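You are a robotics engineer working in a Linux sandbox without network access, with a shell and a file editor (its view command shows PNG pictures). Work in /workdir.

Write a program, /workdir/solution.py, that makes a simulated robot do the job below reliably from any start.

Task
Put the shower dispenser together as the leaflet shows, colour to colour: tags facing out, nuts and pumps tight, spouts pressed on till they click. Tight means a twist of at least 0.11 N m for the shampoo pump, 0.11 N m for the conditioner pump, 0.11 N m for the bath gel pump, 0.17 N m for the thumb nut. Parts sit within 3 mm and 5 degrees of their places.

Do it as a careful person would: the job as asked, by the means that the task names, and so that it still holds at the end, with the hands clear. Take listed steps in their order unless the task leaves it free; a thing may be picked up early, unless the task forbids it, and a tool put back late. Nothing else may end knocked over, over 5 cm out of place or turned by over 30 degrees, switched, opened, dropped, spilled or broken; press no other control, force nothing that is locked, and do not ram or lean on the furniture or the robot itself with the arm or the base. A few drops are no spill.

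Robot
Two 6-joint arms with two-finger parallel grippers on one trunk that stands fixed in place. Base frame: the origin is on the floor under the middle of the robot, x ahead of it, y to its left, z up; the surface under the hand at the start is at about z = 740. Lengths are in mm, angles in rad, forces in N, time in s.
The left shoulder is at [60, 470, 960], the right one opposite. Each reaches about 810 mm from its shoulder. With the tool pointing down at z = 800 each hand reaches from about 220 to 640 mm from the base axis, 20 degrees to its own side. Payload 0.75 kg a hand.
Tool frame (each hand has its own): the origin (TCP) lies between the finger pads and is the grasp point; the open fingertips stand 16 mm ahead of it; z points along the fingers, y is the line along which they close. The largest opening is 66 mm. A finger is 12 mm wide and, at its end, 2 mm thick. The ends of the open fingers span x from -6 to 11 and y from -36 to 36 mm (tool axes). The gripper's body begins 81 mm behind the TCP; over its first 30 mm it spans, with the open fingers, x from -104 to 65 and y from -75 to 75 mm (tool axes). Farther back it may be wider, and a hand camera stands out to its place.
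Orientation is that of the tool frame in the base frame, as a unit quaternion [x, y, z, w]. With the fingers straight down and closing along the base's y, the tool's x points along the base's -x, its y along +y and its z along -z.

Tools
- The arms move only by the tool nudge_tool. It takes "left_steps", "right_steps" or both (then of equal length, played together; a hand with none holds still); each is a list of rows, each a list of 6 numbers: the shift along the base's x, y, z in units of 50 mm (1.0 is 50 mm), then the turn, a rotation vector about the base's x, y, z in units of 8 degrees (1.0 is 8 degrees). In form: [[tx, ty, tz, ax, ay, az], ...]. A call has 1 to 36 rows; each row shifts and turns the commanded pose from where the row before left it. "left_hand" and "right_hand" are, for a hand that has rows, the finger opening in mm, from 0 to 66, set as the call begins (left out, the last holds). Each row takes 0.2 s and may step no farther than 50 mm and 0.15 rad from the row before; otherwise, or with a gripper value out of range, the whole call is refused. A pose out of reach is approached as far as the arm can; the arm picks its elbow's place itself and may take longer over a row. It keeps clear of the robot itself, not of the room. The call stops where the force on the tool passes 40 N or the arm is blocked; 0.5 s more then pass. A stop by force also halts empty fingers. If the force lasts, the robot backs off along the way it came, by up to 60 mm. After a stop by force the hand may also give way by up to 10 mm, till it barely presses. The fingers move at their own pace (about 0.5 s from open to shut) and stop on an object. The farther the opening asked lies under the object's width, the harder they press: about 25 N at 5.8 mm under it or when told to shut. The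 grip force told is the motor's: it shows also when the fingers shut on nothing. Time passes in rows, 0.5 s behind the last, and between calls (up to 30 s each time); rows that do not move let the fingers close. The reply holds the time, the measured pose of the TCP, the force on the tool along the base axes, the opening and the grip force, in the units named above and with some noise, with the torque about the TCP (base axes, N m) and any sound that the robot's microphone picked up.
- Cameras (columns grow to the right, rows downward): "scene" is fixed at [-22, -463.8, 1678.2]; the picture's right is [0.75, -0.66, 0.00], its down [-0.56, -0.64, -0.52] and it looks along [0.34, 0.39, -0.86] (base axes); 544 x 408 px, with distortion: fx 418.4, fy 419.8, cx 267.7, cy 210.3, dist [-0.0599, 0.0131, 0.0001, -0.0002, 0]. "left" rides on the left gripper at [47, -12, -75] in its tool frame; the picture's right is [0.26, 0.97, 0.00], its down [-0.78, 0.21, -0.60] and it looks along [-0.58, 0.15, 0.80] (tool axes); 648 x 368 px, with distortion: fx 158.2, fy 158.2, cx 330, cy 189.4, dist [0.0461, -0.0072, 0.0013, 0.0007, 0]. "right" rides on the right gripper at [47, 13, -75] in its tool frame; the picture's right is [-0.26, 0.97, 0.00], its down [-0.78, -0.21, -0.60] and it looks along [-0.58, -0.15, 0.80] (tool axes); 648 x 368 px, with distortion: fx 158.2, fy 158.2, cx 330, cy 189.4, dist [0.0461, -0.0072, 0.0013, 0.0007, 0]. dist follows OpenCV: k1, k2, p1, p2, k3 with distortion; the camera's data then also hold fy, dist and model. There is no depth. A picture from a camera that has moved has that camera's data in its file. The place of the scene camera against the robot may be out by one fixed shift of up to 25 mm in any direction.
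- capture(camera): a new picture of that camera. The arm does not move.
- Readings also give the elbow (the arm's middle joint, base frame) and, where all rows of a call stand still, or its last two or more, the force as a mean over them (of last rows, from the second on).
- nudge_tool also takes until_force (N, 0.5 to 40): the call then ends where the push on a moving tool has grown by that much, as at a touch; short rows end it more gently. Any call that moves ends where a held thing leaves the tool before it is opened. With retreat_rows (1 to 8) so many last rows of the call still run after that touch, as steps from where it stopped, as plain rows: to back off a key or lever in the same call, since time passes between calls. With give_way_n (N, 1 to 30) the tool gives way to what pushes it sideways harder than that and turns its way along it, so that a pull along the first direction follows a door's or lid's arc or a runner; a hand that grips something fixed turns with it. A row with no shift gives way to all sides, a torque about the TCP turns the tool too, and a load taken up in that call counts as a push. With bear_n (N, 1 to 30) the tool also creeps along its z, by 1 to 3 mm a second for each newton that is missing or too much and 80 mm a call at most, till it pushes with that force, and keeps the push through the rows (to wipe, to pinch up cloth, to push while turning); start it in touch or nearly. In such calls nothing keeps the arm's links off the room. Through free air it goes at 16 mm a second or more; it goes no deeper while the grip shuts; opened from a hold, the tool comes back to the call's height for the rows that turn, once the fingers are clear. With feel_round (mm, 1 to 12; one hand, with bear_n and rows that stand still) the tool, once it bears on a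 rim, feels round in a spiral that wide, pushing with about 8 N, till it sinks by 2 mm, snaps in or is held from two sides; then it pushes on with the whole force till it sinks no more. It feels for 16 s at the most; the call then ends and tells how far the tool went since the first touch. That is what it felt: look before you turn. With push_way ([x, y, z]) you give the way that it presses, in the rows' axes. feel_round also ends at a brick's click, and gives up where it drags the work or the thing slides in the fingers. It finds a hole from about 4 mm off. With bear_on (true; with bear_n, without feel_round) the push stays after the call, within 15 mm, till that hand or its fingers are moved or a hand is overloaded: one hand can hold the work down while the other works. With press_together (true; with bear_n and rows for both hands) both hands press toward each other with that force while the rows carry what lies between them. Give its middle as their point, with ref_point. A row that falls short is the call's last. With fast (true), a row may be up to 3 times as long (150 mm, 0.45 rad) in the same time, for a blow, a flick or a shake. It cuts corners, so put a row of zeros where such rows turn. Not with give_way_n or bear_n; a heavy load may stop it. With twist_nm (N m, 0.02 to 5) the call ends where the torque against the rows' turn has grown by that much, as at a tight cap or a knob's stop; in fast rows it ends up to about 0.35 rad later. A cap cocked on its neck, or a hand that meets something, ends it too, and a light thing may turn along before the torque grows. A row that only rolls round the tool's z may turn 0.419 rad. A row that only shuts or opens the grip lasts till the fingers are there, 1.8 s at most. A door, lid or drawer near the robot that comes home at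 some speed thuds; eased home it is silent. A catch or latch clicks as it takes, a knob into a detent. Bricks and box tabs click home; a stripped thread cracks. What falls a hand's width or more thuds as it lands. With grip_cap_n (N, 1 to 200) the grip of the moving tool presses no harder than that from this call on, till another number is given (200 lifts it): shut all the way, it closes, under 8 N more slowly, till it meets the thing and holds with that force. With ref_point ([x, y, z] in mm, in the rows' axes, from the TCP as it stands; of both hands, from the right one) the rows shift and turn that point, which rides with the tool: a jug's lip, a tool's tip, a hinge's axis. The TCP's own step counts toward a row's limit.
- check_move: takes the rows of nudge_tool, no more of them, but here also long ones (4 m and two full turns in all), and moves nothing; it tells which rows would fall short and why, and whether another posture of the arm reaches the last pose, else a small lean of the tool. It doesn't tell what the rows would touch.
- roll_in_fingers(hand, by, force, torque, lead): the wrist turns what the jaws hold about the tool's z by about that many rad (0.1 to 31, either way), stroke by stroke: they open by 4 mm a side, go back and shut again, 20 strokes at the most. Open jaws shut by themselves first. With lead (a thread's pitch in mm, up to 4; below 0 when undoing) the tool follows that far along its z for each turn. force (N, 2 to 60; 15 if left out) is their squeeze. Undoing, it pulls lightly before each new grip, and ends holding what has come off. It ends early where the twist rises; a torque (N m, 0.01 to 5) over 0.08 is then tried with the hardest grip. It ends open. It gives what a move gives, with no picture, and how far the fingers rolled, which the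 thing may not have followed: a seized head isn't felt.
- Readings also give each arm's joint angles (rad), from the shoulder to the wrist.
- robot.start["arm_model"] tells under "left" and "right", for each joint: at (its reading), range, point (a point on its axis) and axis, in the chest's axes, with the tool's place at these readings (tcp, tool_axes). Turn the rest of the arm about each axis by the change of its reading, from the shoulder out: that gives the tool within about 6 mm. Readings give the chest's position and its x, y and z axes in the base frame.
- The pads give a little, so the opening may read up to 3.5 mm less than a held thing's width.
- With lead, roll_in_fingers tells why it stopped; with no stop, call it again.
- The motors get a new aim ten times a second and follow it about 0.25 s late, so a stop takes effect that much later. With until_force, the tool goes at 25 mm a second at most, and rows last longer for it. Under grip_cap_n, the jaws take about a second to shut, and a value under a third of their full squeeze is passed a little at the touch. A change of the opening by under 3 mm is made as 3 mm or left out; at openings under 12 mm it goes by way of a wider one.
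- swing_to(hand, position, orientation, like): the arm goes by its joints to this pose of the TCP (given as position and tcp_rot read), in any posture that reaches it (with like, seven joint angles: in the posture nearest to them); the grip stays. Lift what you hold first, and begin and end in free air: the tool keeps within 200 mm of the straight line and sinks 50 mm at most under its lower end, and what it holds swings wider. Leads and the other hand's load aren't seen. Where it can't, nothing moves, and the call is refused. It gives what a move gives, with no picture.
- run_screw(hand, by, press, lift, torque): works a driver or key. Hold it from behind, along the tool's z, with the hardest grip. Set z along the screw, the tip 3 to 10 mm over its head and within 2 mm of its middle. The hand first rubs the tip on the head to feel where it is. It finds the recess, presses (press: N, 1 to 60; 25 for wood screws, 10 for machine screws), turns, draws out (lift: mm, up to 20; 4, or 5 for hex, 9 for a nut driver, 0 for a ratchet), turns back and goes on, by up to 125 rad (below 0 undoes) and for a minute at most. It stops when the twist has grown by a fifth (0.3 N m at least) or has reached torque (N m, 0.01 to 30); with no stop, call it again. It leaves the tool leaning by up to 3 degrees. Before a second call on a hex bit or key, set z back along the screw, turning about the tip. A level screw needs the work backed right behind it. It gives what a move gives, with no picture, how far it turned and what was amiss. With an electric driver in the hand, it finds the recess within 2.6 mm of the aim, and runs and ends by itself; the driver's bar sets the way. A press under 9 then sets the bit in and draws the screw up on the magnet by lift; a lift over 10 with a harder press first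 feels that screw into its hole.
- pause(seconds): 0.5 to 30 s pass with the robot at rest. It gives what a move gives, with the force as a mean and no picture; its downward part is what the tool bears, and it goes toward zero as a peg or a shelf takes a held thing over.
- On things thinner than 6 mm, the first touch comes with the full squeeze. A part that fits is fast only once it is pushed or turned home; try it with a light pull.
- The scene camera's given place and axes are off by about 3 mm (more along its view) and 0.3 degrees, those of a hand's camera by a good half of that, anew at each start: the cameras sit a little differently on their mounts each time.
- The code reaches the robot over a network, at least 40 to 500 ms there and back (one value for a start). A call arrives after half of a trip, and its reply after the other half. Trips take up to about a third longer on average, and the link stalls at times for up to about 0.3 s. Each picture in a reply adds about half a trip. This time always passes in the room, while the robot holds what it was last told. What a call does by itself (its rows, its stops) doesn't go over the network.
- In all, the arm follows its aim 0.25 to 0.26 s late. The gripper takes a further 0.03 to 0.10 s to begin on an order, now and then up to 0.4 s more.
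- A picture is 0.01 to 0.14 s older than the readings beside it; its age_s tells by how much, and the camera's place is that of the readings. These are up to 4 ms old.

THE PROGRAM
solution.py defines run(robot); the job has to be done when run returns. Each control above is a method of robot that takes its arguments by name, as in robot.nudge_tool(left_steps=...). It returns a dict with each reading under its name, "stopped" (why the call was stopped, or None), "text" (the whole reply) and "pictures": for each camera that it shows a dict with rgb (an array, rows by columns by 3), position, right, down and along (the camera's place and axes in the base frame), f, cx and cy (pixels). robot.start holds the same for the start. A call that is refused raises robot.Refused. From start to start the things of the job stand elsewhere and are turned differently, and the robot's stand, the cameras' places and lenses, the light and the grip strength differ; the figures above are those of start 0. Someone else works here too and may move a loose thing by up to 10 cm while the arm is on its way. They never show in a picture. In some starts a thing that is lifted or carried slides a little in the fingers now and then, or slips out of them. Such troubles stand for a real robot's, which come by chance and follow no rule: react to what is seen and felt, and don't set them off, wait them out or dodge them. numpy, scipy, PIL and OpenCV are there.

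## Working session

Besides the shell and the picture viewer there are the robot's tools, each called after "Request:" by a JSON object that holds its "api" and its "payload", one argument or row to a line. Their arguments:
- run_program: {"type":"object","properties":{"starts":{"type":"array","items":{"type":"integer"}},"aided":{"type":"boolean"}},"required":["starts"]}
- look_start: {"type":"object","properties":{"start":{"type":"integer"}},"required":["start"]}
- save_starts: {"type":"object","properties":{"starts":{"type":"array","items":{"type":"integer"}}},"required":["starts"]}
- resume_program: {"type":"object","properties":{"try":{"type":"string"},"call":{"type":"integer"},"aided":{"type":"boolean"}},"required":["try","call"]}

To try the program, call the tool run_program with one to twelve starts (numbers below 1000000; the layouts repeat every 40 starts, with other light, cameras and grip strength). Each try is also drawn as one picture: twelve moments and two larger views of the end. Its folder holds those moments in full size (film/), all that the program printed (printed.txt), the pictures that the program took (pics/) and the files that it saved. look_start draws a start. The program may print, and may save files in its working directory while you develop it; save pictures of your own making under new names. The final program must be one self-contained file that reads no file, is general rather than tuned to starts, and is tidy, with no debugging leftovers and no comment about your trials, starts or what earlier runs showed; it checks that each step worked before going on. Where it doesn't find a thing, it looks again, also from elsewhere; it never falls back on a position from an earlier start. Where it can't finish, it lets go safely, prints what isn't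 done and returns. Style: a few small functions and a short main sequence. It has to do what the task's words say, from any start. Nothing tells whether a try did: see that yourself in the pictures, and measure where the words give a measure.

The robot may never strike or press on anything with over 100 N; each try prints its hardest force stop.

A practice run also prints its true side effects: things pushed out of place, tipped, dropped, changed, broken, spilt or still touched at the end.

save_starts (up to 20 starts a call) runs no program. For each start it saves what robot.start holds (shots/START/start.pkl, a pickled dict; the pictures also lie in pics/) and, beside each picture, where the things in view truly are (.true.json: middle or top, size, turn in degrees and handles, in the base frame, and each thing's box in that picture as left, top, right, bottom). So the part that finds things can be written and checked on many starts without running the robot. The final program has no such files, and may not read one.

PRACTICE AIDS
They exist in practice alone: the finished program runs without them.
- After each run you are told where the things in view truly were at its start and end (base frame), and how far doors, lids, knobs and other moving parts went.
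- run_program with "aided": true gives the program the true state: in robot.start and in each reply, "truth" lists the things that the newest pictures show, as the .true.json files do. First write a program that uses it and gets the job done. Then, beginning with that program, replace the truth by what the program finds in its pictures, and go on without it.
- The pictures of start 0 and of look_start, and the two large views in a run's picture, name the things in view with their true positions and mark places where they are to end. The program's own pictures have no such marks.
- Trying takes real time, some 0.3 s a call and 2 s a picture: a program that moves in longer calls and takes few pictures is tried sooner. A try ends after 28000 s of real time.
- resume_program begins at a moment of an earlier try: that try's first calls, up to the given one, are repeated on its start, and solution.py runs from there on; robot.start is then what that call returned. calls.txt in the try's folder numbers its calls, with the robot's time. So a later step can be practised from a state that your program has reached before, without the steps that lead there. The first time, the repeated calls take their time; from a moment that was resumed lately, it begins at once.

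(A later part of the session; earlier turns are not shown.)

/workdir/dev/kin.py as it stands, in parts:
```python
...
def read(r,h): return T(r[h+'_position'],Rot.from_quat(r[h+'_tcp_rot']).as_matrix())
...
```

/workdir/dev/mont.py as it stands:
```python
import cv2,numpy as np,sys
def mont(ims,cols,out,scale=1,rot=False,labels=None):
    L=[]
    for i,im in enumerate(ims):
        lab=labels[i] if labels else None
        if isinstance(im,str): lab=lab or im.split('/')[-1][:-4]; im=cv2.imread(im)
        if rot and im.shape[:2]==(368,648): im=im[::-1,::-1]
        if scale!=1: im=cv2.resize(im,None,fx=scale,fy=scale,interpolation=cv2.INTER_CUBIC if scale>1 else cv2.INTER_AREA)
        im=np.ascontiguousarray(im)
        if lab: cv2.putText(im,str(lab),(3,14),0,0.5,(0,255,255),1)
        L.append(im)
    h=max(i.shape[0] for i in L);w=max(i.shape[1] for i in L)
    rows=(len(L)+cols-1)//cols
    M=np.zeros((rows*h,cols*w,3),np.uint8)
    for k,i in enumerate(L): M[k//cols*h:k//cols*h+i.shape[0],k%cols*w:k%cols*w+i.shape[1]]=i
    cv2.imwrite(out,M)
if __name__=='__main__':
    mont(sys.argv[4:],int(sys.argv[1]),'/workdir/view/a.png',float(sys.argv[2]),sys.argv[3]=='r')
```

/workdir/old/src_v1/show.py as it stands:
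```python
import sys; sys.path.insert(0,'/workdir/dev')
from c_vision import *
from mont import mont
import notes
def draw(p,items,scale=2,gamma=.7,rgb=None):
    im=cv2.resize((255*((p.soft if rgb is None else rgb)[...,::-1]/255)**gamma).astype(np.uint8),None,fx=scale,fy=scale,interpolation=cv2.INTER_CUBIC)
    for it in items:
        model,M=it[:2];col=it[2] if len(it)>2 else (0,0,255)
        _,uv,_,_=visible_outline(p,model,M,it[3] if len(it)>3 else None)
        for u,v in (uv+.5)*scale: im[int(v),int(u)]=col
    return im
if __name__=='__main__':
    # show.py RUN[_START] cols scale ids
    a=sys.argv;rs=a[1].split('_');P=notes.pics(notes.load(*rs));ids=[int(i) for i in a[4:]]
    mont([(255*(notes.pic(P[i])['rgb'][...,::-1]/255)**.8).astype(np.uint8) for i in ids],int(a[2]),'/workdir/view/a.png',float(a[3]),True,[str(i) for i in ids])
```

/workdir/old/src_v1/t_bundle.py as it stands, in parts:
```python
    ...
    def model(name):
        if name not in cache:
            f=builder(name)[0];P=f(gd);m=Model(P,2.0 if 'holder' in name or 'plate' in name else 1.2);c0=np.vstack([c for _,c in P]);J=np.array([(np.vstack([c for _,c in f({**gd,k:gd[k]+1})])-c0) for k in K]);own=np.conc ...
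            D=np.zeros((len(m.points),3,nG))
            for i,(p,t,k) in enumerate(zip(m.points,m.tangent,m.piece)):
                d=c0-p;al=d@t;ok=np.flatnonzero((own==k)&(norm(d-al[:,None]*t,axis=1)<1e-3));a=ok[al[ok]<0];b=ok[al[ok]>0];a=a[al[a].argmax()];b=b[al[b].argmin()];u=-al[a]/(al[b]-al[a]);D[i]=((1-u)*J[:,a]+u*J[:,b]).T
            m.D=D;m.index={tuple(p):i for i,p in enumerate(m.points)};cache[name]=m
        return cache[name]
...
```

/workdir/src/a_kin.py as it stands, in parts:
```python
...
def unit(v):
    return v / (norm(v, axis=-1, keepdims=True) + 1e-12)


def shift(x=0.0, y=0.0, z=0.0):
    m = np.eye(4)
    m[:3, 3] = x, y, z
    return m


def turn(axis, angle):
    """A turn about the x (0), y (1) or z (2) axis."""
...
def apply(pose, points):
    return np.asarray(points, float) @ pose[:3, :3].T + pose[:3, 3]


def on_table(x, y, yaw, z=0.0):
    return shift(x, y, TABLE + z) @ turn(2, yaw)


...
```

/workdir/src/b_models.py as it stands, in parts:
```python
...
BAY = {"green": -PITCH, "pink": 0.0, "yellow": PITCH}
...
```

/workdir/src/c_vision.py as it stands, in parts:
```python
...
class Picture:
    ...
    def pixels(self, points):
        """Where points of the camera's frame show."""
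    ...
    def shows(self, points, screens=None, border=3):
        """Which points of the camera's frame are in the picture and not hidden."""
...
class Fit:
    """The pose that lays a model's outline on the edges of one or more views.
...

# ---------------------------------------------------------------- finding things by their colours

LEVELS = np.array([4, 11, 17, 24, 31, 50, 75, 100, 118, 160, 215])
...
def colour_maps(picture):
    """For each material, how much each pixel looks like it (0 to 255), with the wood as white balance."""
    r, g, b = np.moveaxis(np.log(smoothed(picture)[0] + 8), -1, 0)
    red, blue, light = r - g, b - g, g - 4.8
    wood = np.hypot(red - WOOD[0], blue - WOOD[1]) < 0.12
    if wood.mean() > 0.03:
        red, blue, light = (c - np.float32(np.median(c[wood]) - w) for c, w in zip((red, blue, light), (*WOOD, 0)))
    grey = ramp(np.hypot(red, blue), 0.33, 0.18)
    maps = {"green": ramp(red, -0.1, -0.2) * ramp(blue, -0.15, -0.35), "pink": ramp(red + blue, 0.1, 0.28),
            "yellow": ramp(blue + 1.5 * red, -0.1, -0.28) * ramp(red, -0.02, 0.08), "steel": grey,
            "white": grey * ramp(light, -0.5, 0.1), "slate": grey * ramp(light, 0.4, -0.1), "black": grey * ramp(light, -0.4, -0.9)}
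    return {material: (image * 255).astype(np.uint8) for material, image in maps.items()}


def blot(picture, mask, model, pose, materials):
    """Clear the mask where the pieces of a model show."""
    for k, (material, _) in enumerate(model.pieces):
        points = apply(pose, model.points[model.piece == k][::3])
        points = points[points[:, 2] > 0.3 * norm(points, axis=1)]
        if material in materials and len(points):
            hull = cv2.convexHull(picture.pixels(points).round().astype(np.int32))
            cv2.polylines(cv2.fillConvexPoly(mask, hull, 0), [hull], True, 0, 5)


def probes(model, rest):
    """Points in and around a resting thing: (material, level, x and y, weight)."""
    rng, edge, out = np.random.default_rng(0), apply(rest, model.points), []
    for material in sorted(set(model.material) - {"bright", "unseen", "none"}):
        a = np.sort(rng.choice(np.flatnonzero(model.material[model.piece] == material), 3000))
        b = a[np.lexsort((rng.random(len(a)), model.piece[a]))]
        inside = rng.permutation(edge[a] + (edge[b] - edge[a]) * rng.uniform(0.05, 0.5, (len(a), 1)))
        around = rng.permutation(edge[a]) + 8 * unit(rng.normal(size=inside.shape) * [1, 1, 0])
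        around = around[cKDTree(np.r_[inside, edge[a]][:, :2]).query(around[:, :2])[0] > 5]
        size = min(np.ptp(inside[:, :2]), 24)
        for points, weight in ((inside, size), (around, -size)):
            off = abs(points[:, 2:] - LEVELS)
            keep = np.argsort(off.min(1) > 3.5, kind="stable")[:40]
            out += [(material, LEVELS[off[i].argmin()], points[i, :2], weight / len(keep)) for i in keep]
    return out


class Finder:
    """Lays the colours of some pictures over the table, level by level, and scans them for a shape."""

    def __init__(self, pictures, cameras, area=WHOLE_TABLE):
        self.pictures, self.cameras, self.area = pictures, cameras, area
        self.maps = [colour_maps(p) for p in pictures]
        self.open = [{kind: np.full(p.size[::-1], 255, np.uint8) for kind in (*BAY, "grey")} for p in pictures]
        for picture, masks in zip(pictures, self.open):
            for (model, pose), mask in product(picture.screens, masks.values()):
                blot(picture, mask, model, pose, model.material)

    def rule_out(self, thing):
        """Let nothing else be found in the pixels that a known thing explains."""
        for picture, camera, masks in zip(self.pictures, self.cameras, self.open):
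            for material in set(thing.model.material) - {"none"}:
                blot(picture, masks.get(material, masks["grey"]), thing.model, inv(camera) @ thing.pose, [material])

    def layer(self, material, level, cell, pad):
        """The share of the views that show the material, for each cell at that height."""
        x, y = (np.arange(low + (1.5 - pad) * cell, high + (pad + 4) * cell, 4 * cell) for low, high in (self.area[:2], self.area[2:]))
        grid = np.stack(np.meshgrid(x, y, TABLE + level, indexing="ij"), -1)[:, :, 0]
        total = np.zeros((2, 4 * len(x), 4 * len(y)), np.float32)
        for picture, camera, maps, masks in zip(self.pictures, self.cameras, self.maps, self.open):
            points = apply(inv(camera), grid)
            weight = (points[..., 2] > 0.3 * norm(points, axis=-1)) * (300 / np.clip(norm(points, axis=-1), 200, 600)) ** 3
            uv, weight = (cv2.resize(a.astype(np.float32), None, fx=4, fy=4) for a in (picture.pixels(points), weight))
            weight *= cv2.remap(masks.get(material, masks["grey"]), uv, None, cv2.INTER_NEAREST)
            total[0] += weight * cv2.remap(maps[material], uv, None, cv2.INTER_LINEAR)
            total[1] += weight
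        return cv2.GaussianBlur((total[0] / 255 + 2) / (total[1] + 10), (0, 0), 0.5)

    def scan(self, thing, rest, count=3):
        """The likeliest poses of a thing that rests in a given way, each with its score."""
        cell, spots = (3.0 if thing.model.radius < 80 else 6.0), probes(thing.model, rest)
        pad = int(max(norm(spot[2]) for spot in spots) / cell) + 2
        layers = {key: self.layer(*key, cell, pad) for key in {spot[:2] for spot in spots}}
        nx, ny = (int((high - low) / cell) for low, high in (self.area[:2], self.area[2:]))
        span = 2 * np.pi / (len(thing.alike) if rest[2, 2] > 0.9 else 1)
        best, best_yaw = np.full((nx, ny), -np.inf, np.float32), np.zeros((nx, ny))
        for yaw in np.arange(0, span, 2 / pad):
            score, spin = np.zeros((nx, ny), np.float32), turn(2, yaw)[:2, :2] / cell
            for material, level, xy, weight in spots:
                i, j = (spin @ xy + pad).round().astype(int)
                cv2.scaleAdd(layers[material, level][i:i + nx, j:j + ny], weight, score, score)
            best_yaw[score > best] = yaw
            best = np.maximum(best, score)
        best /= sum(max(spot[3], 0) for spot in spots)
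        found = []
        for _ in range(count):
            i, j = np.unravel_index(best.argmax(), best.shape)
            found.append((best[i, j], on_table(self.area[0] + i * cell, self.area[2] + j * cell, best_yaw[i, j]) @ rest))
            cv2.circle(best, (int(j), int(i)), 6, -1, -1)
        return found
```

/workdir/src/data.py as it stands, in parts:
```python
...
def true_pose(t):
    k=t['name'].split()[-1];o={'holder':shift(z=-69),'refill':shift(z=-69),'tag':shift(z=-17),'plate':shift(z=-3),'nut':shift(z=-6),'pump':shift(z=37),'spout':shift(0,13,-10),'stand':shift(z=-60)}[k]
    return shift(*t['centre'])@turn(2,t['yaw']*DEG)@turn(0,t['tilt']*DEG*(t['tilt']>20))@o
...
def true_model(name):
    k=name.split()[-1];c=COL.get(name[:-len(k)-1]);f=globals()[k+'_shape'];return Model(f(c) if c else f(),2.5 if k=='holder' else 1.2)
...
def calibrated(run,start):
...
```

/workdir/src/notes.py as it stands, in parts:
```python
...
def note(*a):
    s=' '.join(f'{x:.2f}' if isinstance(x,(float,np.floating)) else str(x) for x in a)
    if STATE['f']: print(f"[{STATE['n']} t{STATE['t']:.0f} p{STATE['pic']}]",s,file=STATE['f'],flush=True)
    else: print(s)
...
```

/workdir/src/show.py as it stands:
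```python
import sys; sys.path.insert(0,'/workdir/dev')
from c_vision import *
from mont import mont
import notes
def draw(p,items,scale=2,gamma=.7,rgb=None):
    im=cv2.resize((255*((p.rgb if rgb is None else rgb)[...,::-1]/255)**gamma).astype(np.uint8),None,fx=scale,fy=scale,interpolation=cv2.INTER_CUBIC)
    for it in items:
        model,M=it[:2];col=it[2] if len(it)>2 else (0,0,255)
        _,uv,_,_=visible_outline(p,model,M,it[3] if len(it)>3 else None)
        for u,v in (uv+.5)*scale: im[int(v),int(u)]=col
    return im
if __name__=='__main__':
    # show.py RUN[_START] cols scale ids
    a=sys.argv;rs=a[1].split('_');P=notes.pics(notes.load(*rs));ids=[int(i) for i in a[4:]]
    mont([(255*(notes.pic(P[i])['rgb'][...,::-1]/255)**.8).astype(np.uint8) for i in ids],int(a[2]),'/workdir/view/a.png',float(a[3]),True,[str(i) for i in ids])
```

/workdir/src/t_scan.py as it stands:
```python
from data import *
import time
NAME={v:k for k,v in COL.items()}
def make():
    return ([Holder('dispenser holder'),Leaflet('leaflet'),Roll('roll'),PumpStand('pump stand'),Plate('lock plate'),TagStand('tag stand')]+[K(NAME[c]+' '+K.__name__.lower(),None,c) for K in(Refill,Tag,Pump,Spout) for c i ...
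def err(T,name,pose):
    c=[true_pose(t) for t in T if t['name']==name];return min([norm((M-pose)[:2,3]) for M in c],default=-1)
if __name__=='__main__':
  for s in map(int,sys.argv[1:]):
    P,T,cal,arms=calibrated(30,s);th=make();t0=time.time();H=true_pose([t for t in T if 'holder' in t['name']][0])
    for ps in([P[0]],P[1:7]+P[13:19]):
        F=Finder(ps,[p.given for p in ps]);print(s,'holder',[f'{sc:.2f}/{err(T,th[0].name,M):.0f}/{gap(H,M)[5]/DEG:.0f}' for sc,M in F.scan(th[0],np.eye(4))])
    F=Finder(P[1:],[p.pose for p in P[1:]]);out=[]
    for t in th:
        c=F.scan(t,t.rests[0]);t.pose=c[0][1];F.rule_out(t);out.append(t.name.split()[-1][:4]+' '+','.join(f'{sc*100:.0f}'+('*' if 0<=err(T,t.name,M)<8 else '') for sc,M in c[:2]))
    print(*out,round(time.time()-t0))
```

View /workdir/view/a.png

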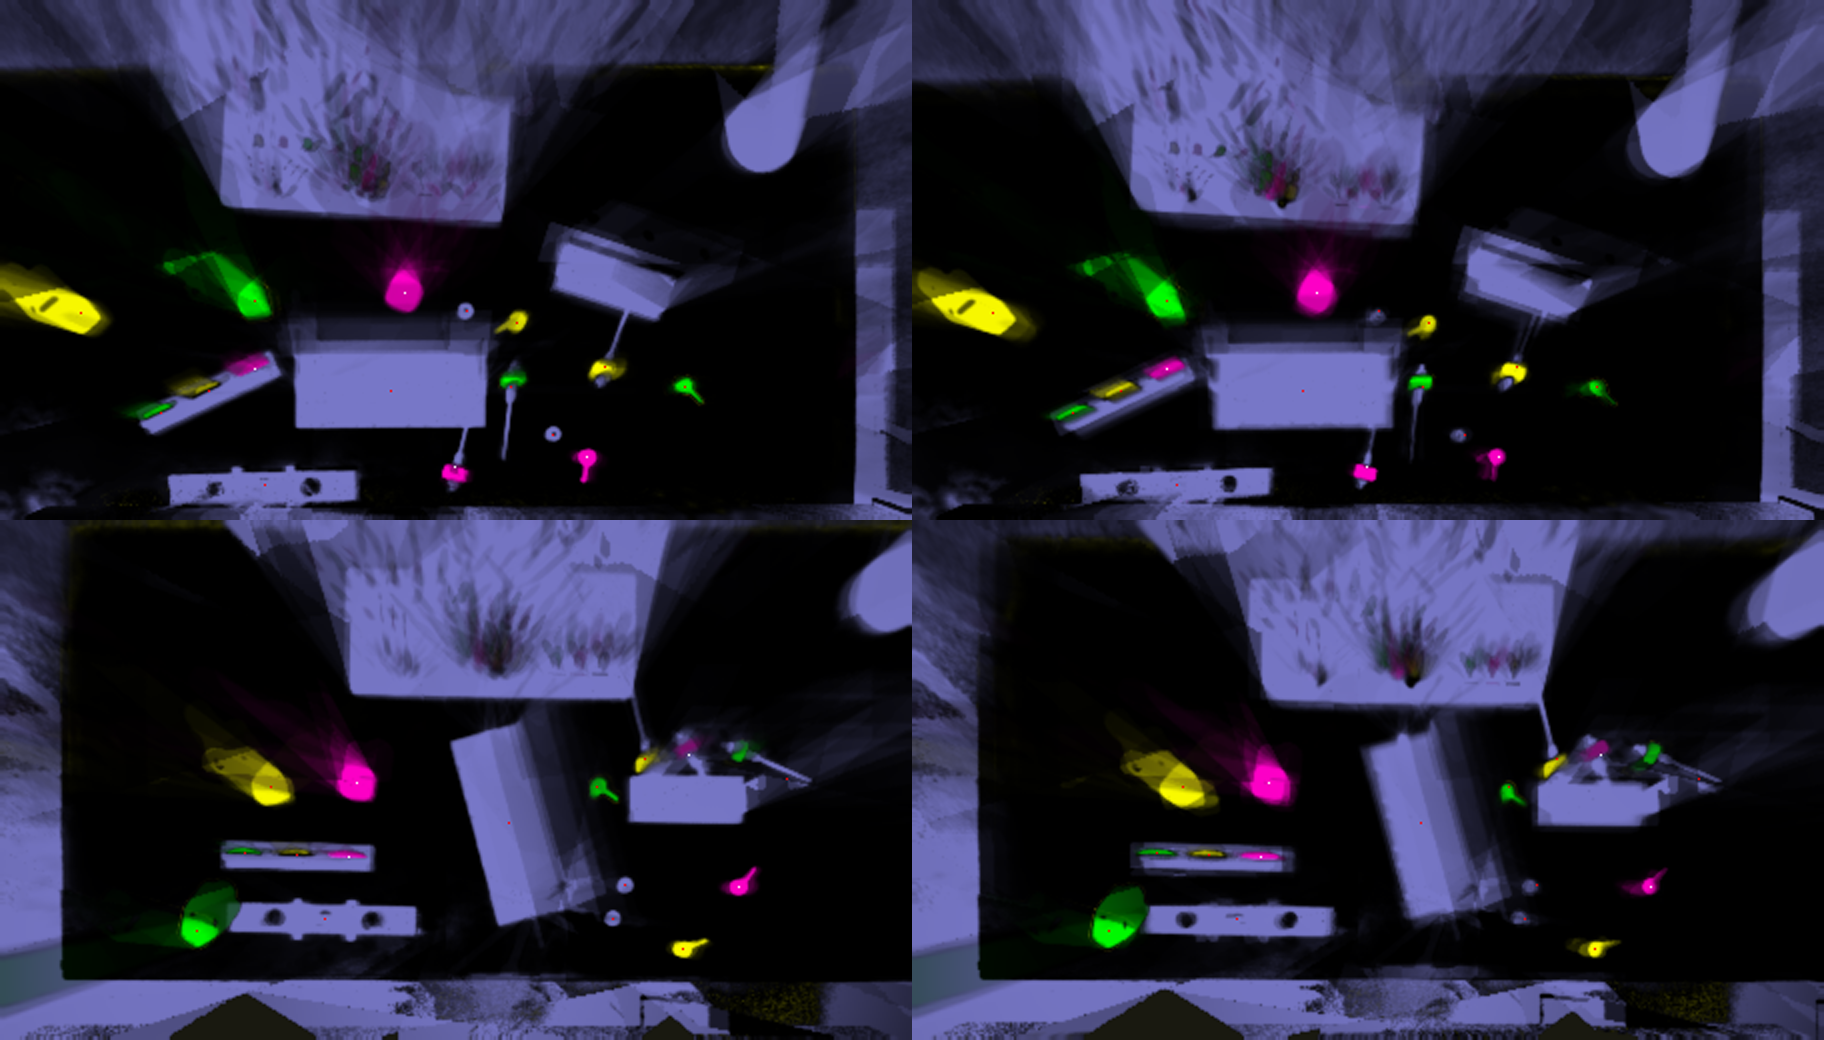

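```bash
cd /workdir/src; export OMP_NUM_THREADS=1 OPENBLAS_NUM_THREADS=1; python3 - <<'E'
s=open('c_vision.py').read()
a=s.index('def probes');b=s.index('class Finder')
s=s[:a]+'''def spread_out(points, count):
    """Some of the points, as far apart as they can be."""
    chosen, far = [], np.full(len(points), np.inf)
    while len(chosen) < count and far.max() > 3:
        chosen.append(points[far.argmax()])
        far = np.minimum(far, norm(points - chosen[-1], axis=1))
    return chosen


def probes(model, rest):
    """Points in and around a resting thing: (material, level, x and y, weight)."""
    rng, edge, out = np.random.default_rng(0), apply(rest, model.points), []
    for material in sorted(set(model.material) - {"bright", "unseen", "none"}):
        own = model.material[model.piece] == material
        a = np.sort(rng.choice(np.flatnonzero(own), 6000))
        b = a[np.lexsort((rng.random(len(a)), model.piece[a]))]
        inside = edge[a] + (edge[b] - edge[a]) * rng.uniform(0.05, 0.5, (len(a), 1))
        around = edge[a] + 7 * unit(rng.normal(size=inside.shape) * [1, 1, 0])
        around = around[cKDTree(np.r_[inside, edge[a]][:, :2]).query(around[:, :2])[0] > 5]
        depth = cKDTree(around[:, :2]).query(inside[:, :2])[0]
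        for points, weight in ((inside[depth > 6.5], 1), (around, -1)):
            level = LEVELS[abs(points[:, 2:] - LEVELS).argmin(1)]
            chosen = spread_out(np.c_[points[:, :2], level][abs(points[:, 2] - level) < 3.6], 60)
            out += [(material, p[2], p[:2], weight * own.mean() ** 0.5 / len(chosen)) for p in chosen]
    return out


'''+s[b:]
s=s.replace("cv2.GaussianBlur((total[0] / 255 + 2) / (total[1] + 10), (0, 0), 0.5)","cv2.GaussianBlur(((total[0] / 255 + 3) / (total[1] + 10)) ** 2, (0, 0), 0.5)")
s+='''
    def check(self, thing, pose, others):
        """Fit a thing near a pose in the views that show it best."""
        views = []
        for picture, camera in zip(self.pictures, self.cameras):
            points = apply(inv(camera) @ pose, thing.model.points[::len(thing.model.points) // 30])
            screens = picture.screens + [(other.model, inv(camera) @ other.pose) for other in others]
            shown = picture.shows(points, screens).mean() if picture.shows(points, []).mean() > 0.3 else 0
            views.append((shown ** 2 / norm(points, axis=1).mean(), (picture, inv(camera), screens)))
        views = [view for worth, view in sorted(views, key=lambda v: -v[0])[:3] if worth > 0]
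        return fit_on_table(views, thing, pose, 6)

    def find(self, thing, others):
        """The best pose for a thing and how sure it is."""
        best = (0, None)
        for score, pose in sorted((c for rest in thing.rests for c in self.scan(thing, rest)), key=lambda c: -c[0])[:6]:
            if score > max(best[0], 0.1):
                fit = self.check(thing, pose, others)
                note('cand', thing.name, score, fit.share, fit.count, pose[:2, 3], fit.pose[:2, 3])  # DEV
                best = max(best, (score * fit.share, fit.pose), key=lambda b: b[0])
        return best
'''
s=s.replace('''# ---------------------------------------------------------------- finding''','''def fit_on_table(views, thing, guess, off):
    """Fit a resting thing that may be `off` mm from the guess."""
    spread = [off, off, 1.5, thing.rock, thing.rock, off / thing.model.radius]
    return Fit(views, thing.model, guess, spread, (7, 5, 4, 3, 2), shift(*guess[:3, 3]))


# ---------------------------------------------------------------- finding''')
open('c_vision.py','w').write(s)
s=open('t_scan.py').read()
s=s[:s.index("    F=Finder(P[1:]")]+'''    F=Finder(P[1:],[p.pose for p in P[1:]]);out=[];notes.STATE['f']=open(f'/tmp/n{s}','w')
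    for t in th:
        sc,M=F.find(t,[o for o in th if o.pose is not None])
        if M is None: out.append(t.name+' NONE');continue
        t.pose=M;F.rule_out(t);e=err(T,t.name,M);out.append(t.name.split()[-1][:4]+f'{sc*100:.0f}'+(f'[{e:.0f}]' if e>5 else ''))
    print(*out,round(time.time()-t0))
'''
s=s.replace("[p.given for p in ps])","[p.given for p in ps],(180,750,-400,400))")
open('t_scan.py','w').write(s)
E
(python3 t_scan.py 31 18 1 9 23 26 > /tmp/o1 2>&1 & python3 t_scan.py 29 34 38 14 20 22 > /tmp/o2 2>&1; wait); cat /tmp/o1 /tmp/o2
```

```text
31 holder ['0.25/20/1', '0.17/16/157', '0.16/371/95']
31 holder ['0.19/46/1', '0.17/307/-89', '0.17/45/-3']
hold21 leaf32 roll25 stan52 plat42 stan38 refi25 refi46 refi34 tag28 tag35 tag14[375] pump44 pump30[280] pump4[640] spou68 spou52 spou48 nut57 nut50 10
18 holder ['0.19/18/-1', '0.15/317/155', '0.14/22/163']
18 holder ['0.19/26/175', '0.18/32/-177', '0.17/44/7']
hold28 leaf47 roll35 stan48 plat35 stan26 refi53 refi54 refi40 tag25 tag68 tag13[384] pump43 pump48 pump41 spou59 spou39 spou11 nut62 nut52 10
1 holder ['0.25/7/-5', '0.18/49/-5', '0.16/72/3']
1 holder ['0.21/5/-5', '0.18/43/7', '0.18/54/3']
hold20 leaf48 roll32 stan45 plat37 stan33 refi23[6] refi61 refi58 tag46 tag60 tag18[505] pump34 pump21 pump38 spou27 spou63 spou31 nut51 nut8[394] 11
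9 holder ['0.29/10/0', '0.21/33/0', '0.18/88/0']
9 holder ['0.17/325/41', '0.17/404/-151', '0.17/33/0']
hold23 leaf54 roll32 stan50 plat30 stan44 refi28 refi22 refi41 tag31 tag54 tag13[460] pump23[326] pump27 pump45 spou57 spou40 spou16 nut60 nut54 10
23 holder ['0.16/13/-179', '0.14/390/173', '0.13/406/169']
23 holder ['0.24/2/-3', '0.18/50/-3', '0.16/40/-19']
hold25 leaf45 roll28 stan47 plat22 stan44 refi29 refi52 refi45 tag17 tag47 tag12[654] pump38 pump35 pump10[683] spou43 spou38 spou49 nut60 nut50 9
26 holder ['0.27/22/0', '0.16/37/164', '0.16/372/127']
26 holder ['0.23/12/0', '0.18/82/0', '0.16/48/-4']
hold24 leaf59 roll32 stan36 plat33 stan40 refi29 refi51 refi39 tag26 tag11[582] tag13[476] pump27[174] pump24[180] pump5[635] spou46 spou58 spou44 nut64 nut58 9
29 holder ['0.18/8/3', '0.17/305/175', '0.16/251/175']
29 holder ['0.23/11/175', '0.19/474/3', '0.17/497/3']
hold29 leaf31 roll30 stan49 plat41 stan36 refi48 refi58 refi53 tag36 tag58 tag18[460] pump41 pump57 pump43 spou66 spou64 spou24 nut57 nut53 10
34 holder ['0.23/11/1', '0.17/301/-109', '0.16/260/-109']
34 holder ['0.22/5/-3', '0.20/387/71', '0.19/417/71']
hold26 leaf46 roll28 stan45 plat40 stan49 refi52 refi60 refi37 tag35 tag55 tag16[540] pump32[72] pump4[589] pump3[283] spou36 spou54 spou6 nut68 nut62 10
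38 holder ['0.20/16/-2', '0.17/23/162', '0.15/315/178']
38 holder ['0.24/21/178', '0.18/306/-2', '0.17/25/-14']
hold27 leaf59 roll32 stan54 plat29 stan44 refi49 refi45 refi27 tag34 tag40 tag9[417] pump45 pump44 pump30 spou17 spou55 spou43 nut60 nut59 10
14 holder ['0.23/29/-1', '0.16/35/179', '0.15/262/68']
14 holder ['0.24/16/179', '0.20/21/-5', '0.19/57/-177']
hold27 leaf51 roll28 stan42 plat36 stan43 refi44 refi53 refi45 tag32 tag40 tag17[692] pump24 pump43 pump25 spou37 spou52 spou40 nut56 nut44 10
20 holder ['0.24/29/-1', '0.16/421/7', '0.16/59/27']
20 holder ['0.23/10/-1', '0.19/47/7', '0.16/81/-1']
hold24 leaf58 roll28 stan42 plat37 stan33 refi42 refi54 refi44 tag20 tag43 tag15[414] pump40 pump45 pump24 spou30 spou58 spou48 nut55 nut55 9
22 holder ['0.17/5/-180', '0.16/388/164', '0.16/415/164']
22 holder ['0.28/18/-180', '0.22/36/-180', '0.22/63/-180']
hold32 leaf52 roll37 stan37 plat26 stan44 refi26 refi53 refi42 tag39 tag45 tag33 pump46 pump45 pump35 spou51 spou60 spou35 nut58 nut58 9
```

```bash
cd /workdir/src; export OMP_NUM_THREADS=1 OPENBLAS_NUM_THREADS=1; sed -i 's/ramp(blue + 1.5 \* red, -0.1, -0.28) \* ramp(red, -0.02, 0.08)/ramp(blue + 1.5 * red - 0.2 * light, -0.09, -0.22) * ramp(red, 0.04, 0.12)/' c_vision.py; cat > /tmp/a.py <<'E'
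import sys; sys.path[:0]=['/workdir/src']
from data import *
from mont import mont
ims=[]
for s in map(int,sys.argv[1:]):
    P,T,cal,arms=calibrated(30,s);F=Finder(P[1:],[p.pose for p in P[1:]])
    L={m:F.layer(m,17 if m!='steel' else 11,3.,0) for m in('green','pink','yellow','steel')}
    im=sum(L[m][...,None]*np.array(c) for m,c in(('green',(0,255,0)),('pink',(200,0,255)),('yellow',(0,255,255)),('steel',(200,120,120))))
    im=np.clip(im,0,255).astype(np.uint8)
    for t in T: x,y=true_pose(t)[:2,3];im[round((x-150)/3),round((y+680)/3)]=(0,0,255) if 'cond' not in t['name'] else 255
    ims.append(im[::-1,::-1])
mont(ims,2,'/workdir/view/a.png',2)
E
python3 /tmp/a.py 31 9 26 23 1 18; grep -h -E "pump |gel tag" /tmp/n26 /tmp/n23 | grep -v stand| cut -c 11-
```

```text
 cand bath gel tag 0.53 0.23 54 [ 330. -185.] [ 334.24 -181.09]
 cand bath gel tag 0.47 0.22 60 [ 501. -146.] [ 502.28 -141.14]
 cand bath gel tag 0.35 0.15 26 [ 498. -164.] [ 496.75 -171.01]
 cand shampoo pump 0.35 0.78 398 [ 321. -356.] [ 319.55 -356.56]
 cand shampoo pump 0.33 0.73 366 [ 324. -179.] [ 322.26 -178.11]
 cand conditioner pump 0.33 0.71 357 [ 324. -179.] [ 322.22 -178.07]
 cand conditioner pump 0.25 0.37 207 [ 300. -152.] [ 301.64 -153.21]
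 cand bath gel pump 0.23 0.23 45 [843. 172.] [847.53 178.35]
 cand bath gel pump 0.22 0.21 71 [180. -11.] [176.52 -10.46]
 cand bath gel pump 0.22 0.07 17 [225. 277.] [226.34 276.38]
 cand bath gel tag 0.51 0.21 49 [ 399. -173.] [ 394.54 -167.97]
 cand bath gel tag 0.44 0.28 56 [ 513. -308.] [ 509.83 -301.23]
 cand bath gel tag 0.28 0.10 27 [ 417. -179.] [ 419.58 -182.43]
 cand shampoo pump 0.40 0.95 605 [417.  94.] [417.33  93.56]
 cand conditioner pump 0.39 0.89 452 [540.  -5.] [542.41  -4.55]
 cand bath gel pump 0.24 0.18 17 [645. 310.] [642.58 308.04]
 cand bath gel pump 0.24 0.36 24 [762. 247.] [755.88 244.64]
 cand bath gel pump 0.24 0.41 75 [726. 328.] [726.39 331.13]
```

View /workdir/view/a.png

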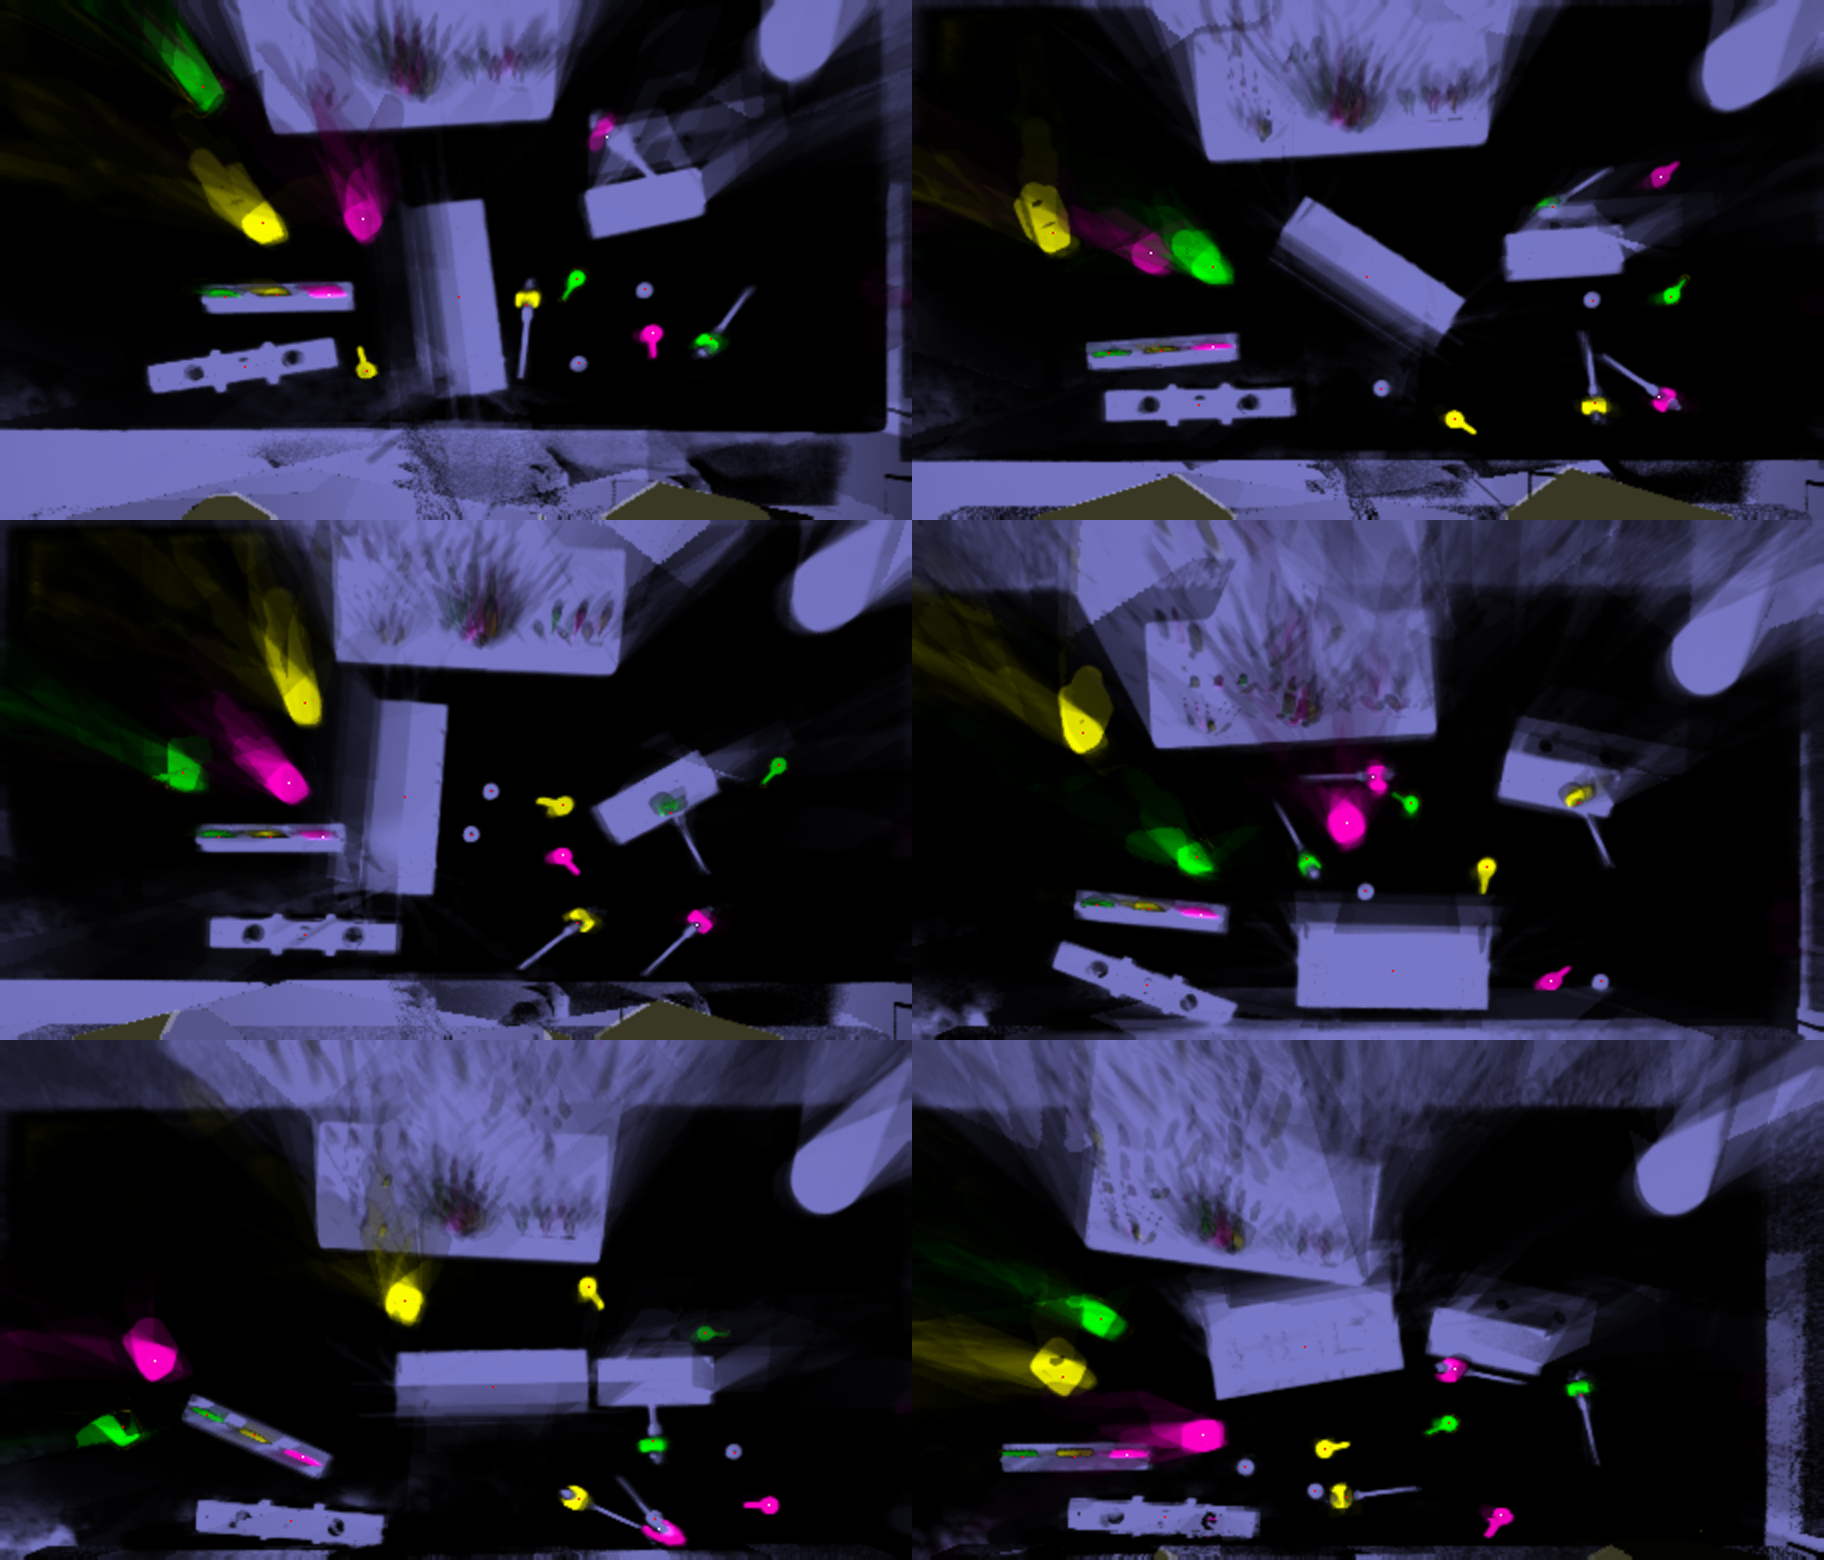

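```bash
cd /workdir/src; export OMP_NUM_THREADS=1 OPENBLAS_NUM_THREADS=1; python3 - <<'E'
s=open('c_vision.py').read()
a=s.index('def blot');b=s.index('def spread_out')
s=s[:a]+'''def blot(picture, mask, points):
    """Clear the mask where the hull of some points of the camera's frame shows."""
    points = points[points[:, 2] > 0.3 * norm(points, axis=1)]
    if len(points):
        hull = cv2.convexHull(picture.pixels(points).round().astype(np.int32))
        cv2.polylines(cv2.fillConvexPoly(mask, hull, 0), [hull], True, 0, 4)


'''+s[b:]
s=s.replace('''    """Points in and around a resting thing: (material, level, x and y, weight)."""
    rng, edge, out = np.random.default_rng(0), apply(rest, model.points), []
''','''    """For each material of a resting thing, points in and around it: (level, x and y, weight)."""
    rng, edge, out = np.random.default_rng(0), apply(rest, model.points), {}
''')
s=s.replace("out += [(material, p[2], p[:2], weight * own.mean() ** 0.5 / len(chosen)) for p in chosen]","out.setdefault(material, []).extend((p[2], p[:2], weight / len(chosen)) for p in chosen)")
a=s.index('        self.open = ');b=s.index('    def layer')
s=s[:a]+'''        self.open = [{kind: np.full(p.size[::-1], 255, np.uint8) for kind in (*BAY, "grey", "high", "low")} for p in pictures]
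        for picture, masks in zip(pictures, self.open):
            for (model, pose), kind in product(picture.screens, ("high", "low")):
                for k in range(len(model.pieces)):
                    blot(picture, masks[kind], apply(pose, model.points[model.piece == k]))

    def rule_out(self, thing):
        """Let nothing else be found in the pixels that a known thing explains or hides."""
        for k, (material, _) in enumerate(thing.model.pieces):
            points = apply(thing.pose, thing.model.points[thing.model.piece == k])
            for picture, camera, masks in zip(self.pictures, self.cameras, self.open):
                blot(picture, masks.get(material, masks["grey"]), apply(inv(camera), points))
                blot(picture, masks["low"], apply(inv(camera), points[points[:, 2] > TABLE + 36]))

'''+s[b:]
s=s.replace('''cv2.remap(masks.get(material, masks["grey"]), uv,''','''cv2.remap(masks.get(material, masks["grey"]) & masks["low" if level < 36 else "high"], uv,''')
a=s.index('    def scan');b=s.index('    def check')
s=s[:a]+'''    def scan(self, thing, rest, count=4):
        """The likeliest poses of a thing that rests in a given way, each with its score."""
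        cell, spots = (3.0 if thing.model.radius < 80 else 6.0), probes(thing.model, rest)
        pad = int(max(norm(xy) for group in spots.values() for _, xy, _ in group) / cell) + 2
        layers = {(m, level): self.layer(m, level, cell, pad) for m in spots for level in {spot[0] for spot in spots[m]}}
        nx, ny = (int((high - low) / cell) for low, high in (self.area[:2], self.area[2:]))
        span = 2 * np.pi / (len(thing.alike) if abs(rest[2, 2]) > 0.9 else 1)
        best, best_yaw = np.zeros((nx, ny), np.float32), np.zeros((nx, ny))
        for yaw in np.arange(0, span, 2 / pad):
            score, spin = 1, turn(2, yaw)[:2, :2] / cell
            for material, group in spots.items():
                match = np.zeros((nx, ny), np.float32)
                for level, xy, weight in group:
                    i, j = (spin @ xy + pad).round().astype(int)
                    cv2.scaleAdd(layers[material, level][i:i + nx, j:j + ny], weight, match, match)
                score = score * np.maximum(match if material == thing.model.material[0] else 0.4 + match, 0)
            best_yaw[score > best] = yaw
            best = np.maximum(best, score)
        found = []
        for _ in range(count):
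            i, j = np.unravel_index(best.argmax(), best.shape)
            found.append((best[i, j], on_table(self.area[0] + i * cell, self.area[2] + j * cell, best_yaw[i, j]) @ rest))
            cv2.circle(best, (int(j), int(i)), 6, 0, -1)
        return found

'''+s[b:]
a=s.index('    def find')
s=s[:a]+'''    def find(self, thing, others, least=0.55):
        """The best pose for a thing at which that share of its outline is seen; None if there is none."""
        best = (0.03, None)
        for score, pose in sorted((c for rest in thing.rests for c in self.scan(thing, rest)), key=lambda c: -c[0])[:8]:
            if score > best[0]:
                fit = self.check(thing, pose, others)
                note('cand', thing.name, score, fit.share, fit.count, pose[:2, 3], fit.pose[:2, 3])  # DEV
                if fit.share > least and score * fit.share ** 2 > best[0]:
                    best = (score * fit.share ** 2, fit.pose)
                    self.last = score, fit.share  # DEV
        return best[1]
'''
open('c_vision.py','w').write(s)
s=open('t_scan.py').read()
s=s[:s.index("    for ps in(")]+'''    F=Finder(P[1:],[p.pose for p in P[1:]]);out=[];notes.STATE['f']=open(f'/tmp/n{s}','w')
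    for least in(.65,.45):
      for t in th:
        if t.pose is not None: continue
        M=F.find(t,[o for o in th if o.pose is not None],least)
        if M is None: out.append('!'+t.name[::3]);continue
        t.pose=M;F.rule_out(t);e=err(T,t.name,M);out.append(t.name.split()[-1][:2]+f'{F.last[0]*100:.0f}/{F.last[1]*100:.0f}'+(f'[{e:.0f}]' if e>5 else ''))
    print(s,*out,round(time.time()-t0));pickle.dump([(t.name,t.pose) for t in th],open(f'/workdir/view/found_{s}.pkl','wb'))
'''
s=s.replace("Refill,Tag,Pump,Spout","Refill,Pump,Spout,Tag")
open('t_scan.py','w').write(s)
E
(python3 t_scan.py 31 18 1 9 23 26 > /tmp/o1 2>&1 & python3 t_scan.py 29 34 38 14 20 22 > /tmp/o2 2>&1; wait); cat /tmp/o1 /tmp/o2
```

```text
31 ho22/82 !lft ro30/88 st59/87 pl35/87 st48/79 re30/77 re59/90 !bheri pu47/90 pu39/82 pu58/90 sp73/92 sp75/70 sp67/75 ta30/91 !cdiet !bhet nu37/96 nu43/86 le65/56 re54/63 ta57/61 ta30/82 11
18 ho28/92 le71/66 ro37/95 st53/90 pl30/83 st33/79 re57/96 re60/91 re57/79 pu43/89 pu51/91 pu49/84 sp68/86 !cdiesu sp82/75 ta34/75 ta77/89 ta51/80 nu65/89 nu41/86 sp61/63 8
1 ho22/83 le65/74 ro33/97 st47/95 pl33/80 st46/72 re42/80 re65/93 re64/92 pu44/81 !cdiepp pu50/90 sp66/87 sp87/73 !bhesu ta50/91 ta66/90 ta41/92 nu46/87 !tmn pu17/78 !bhesu !tmn 10
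9 !dps lr le66/80 ro33/100 st51/98 pl20/89 st51/86 !smoel !cdieri re47/88 pu20/93 pu60/89 pu55/85 sp66/87 sp79/76 sp87/74 ta40/77 ta68/80 ta29/79 nu47/98 nu44/69 !dps lr re47/59 re48/59 11
23 ho26/89 le66/68 ro30/94 st54/87 !lkle st50/89 re19/89 re58/89 re57/83 pu37/95 pu49/89 pu28/83 sp63/76 !cdiesu sp77/74 ta26/74 ta53/88 ta34/91 nu44/96 nu38/88 pl25/59 sp77/58 10
26 ho26/81 le64/92 ro33/97 st44/81 pl29/79 st46/87 re47/90 re59/91 re52/81 pu30/90 pu62/89 pu45/89 sp78/84 sp80/72 sp77/66 ta31/85 ta74/86 ta28/92 nu52/95 nu39/93 9
29 ho28/90 !lft ro31/96 st51/96 pl39/77 st46/79 re52/96 re64/90 re60/90 pu44/86 pu77/88 pu49/88 sp76/87 sp80/80 !bhesu ta41/89 ta65/90 ta31/74 nu46/92 nu51/81 !lft sp83/62 9
34 ho26/90 le62/73 ro30/94 st49/91 pl32/85 st53/93 re56/93 re63/95 re49/79 pu41/90[72] pu37/81 pu35/83 sp73/75 sp79/68 sp81/76 ta38/92 ta68/81 ta41/84 nu62/94 nu60/88 8
38 ho26/94 le66/89 ro33/97 st58/93 pl22/83 st49/90 re55/93 re62/97 re29/89 pu47/89 pu62/92 pu52/73 sp80/83 sp78/70 sp80/73 ta40/93 ta68/75 ta43/82 nu60/92 nu47/99 8
14 ho26/94 le62/82 ro30/94 st50/84 pl27/81 st52/84 re35/94 re63/91 re55/80 pu31/89 pu58/79 pu46/85 sp67/85 sp79/67 !bhesu ta35/88 ta64/85 ta33/76 nu42/91 nu42/83 sp81/53 9
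20 ho25/86 le67/87 ro31/95 st50/84 pl33/82 !t a re54/77 re61/89 re56/90 pu39/85 pu47/92 pu46/81 sp72/82 sp74/78 !bhesu ta24/73 ta60/79 ta28/83 nu47/92 nu36/93 st56/89 sp82/59 8
22 ho31/95 le64/80 ro39/95 st45/83 pl22/75 st55/79 !smoel re64/90 re49/90 pu43/95 pu58/87 pu47/76 sp71/77 sp81/75 !bhesu ta45/94 ta55/96 ta42/94 nu58/86 nu40/99 re55/48 sp83/60 10
```

```bash
cd /workdir/src; export OMP_NUM_THREADS=1 OPENBLAS_NUM_THREADS=1; for s in 9 1; do grep -v "^$" /tmp/cal$s.txt | awk '{printf "%s %s %s | ", substr($4,1,1),$5,$6}'; echo; done; grep -h -E "holder" /tmp/n9 | head -4; grep "gel spout" /tmp/n1 | head -3;  cat > /tmp/a.py <<'E'
import sys; sys.path[:0]=['/workdir/src']
from data import *
from mont import mont
from show import draw
ims=[]
for s,n in((1,'bath gel spout'),(14,'bath gel spout'),(23,'conditioner spout'),(20,'bath gel spout')):
    P,T,cal,arms=calibrated(30,s);M=true_pose([t for t in T if t['name']==n][0]);m=true_model(n)
    ps=sorted([p for p in P[1:] if p.shows(apply(inv(p.pose)@M,m.points[::30])).all()],key=lambda p:norm((p.pose-M)[:3,3]))[:3]
    for p in ps:
        f=Fit([(p,inv(p.pose),None)],m,M,[4,4,1,.01,.01,.1]);u,v=p.pixels(apply(inv(p.pose)@M,m.centre));im=draw(p,[(m,inv(p.pose)@f.pose,(255,0,0))],5,.9)
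        ims.append(cv2.getRectSubPix(im,(330,260),(u*5,v*5))[::-1,::-1]);print(round(f.share,2),gap(M,f.pose)[:2].round(1),end=' ')
mont(ims,6,'/workdir/view/a.png')
E
python3 /tmp/a.py
```

```text
l 0.63 231 | l 0.71 263 | l 0.77 288 | l 0.77 289 | l 0.85 875 | l 0.89 765 | l 0.95 705 | l 0.89 760 | l 0.90 755 | l 0.81 741 | l 0.96 182 | l 0.61 121 | b 0.00 0 | l 0.94 431 | l 0.81 550 | l 0.79 118 | l 0.63 238 | l 0.72 267 | l 0.80 300 | l 0.80 299 | l 0.97 819 | l 0.85 727 | l 0.93 775 | l 0.97 763 | l 0.86 930 | l 0.88 673 | l 0.90 373 | l 1.00 113 | b 0.00 0 | l 0.92 400 | l 0.93 680 | l 0.87 153 | 
l 0.56 211 | l 0.61 230 | l 0.70 262 | l 0.83 311 | l 0.92 802 | l 0.81 913 | l 0.82 622 | l 0.86 719 | l 0.84 744 | l 0.87 680 | l 0.74 209 | b 0.92 36 | b 0.00 0 | b 0.00 0 | l 0.89 869 | b 0.33 64 | l 0.48 180 | l 0.61 226 | l 0.77 292 | l 0.78 295 | l 0.79 755 | l 0.89 726 | l 0.89 695 | l 0.83 716 | l 0.83 833 | l 0.81 603 | l 0.66 296 | b 0.66 21 | b 0.00 0 | b 0.00 0 | l 0.92 851 | b 0.49 157 | 
[0 t0 p-1] cand dispenser holder 0.25 0.30 699 [534.  -8.] [532.14  -8.92]
[0 t0 p-1] cand dispenser holder 0.21 0.16 445 [504. -50.] [503.17 -49.48]
[0 t0 p-1] cand dispenser holder 0.17 0.19 298 [ 570. -308.] [ 571.27 -301.27]
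[0 t0 p-1] cand dispenser holder 0.16 0.38 1134 [498. -14.] [498.93 -15.88]
[0 t0 p-1] cand bath gel spout 0.76 0.44 95 [ 558. -194.] [ 558.02 -194.86]
[0 t0 p-1] cand bath gel spout 0.37 0.23 44 [ 540. -212.] [ 533.89 -212.5 ]
[0 t0 p-1] cand bath gel spout 0.30 0.20 40 [ 576. -200.] [ 577.72 -198.75]
0.56 [0.7 1.3] 0.48 [-0.2  1. ] 0.56 [0.4 0.6] 0.45 [ 0.4 -1.5] 0.58 [-0.3 -0.9] 0.52 [ 0.2 -1.2] 0.48 [ 0.5 -0.6] 0.74 [ 0.1 -0.5] 0.79 [ 0.  -0.4] 0.62 [1.7 1. ] 0.56 [ 2.  -0.9] 0.59 [1.9 0.5] 
```

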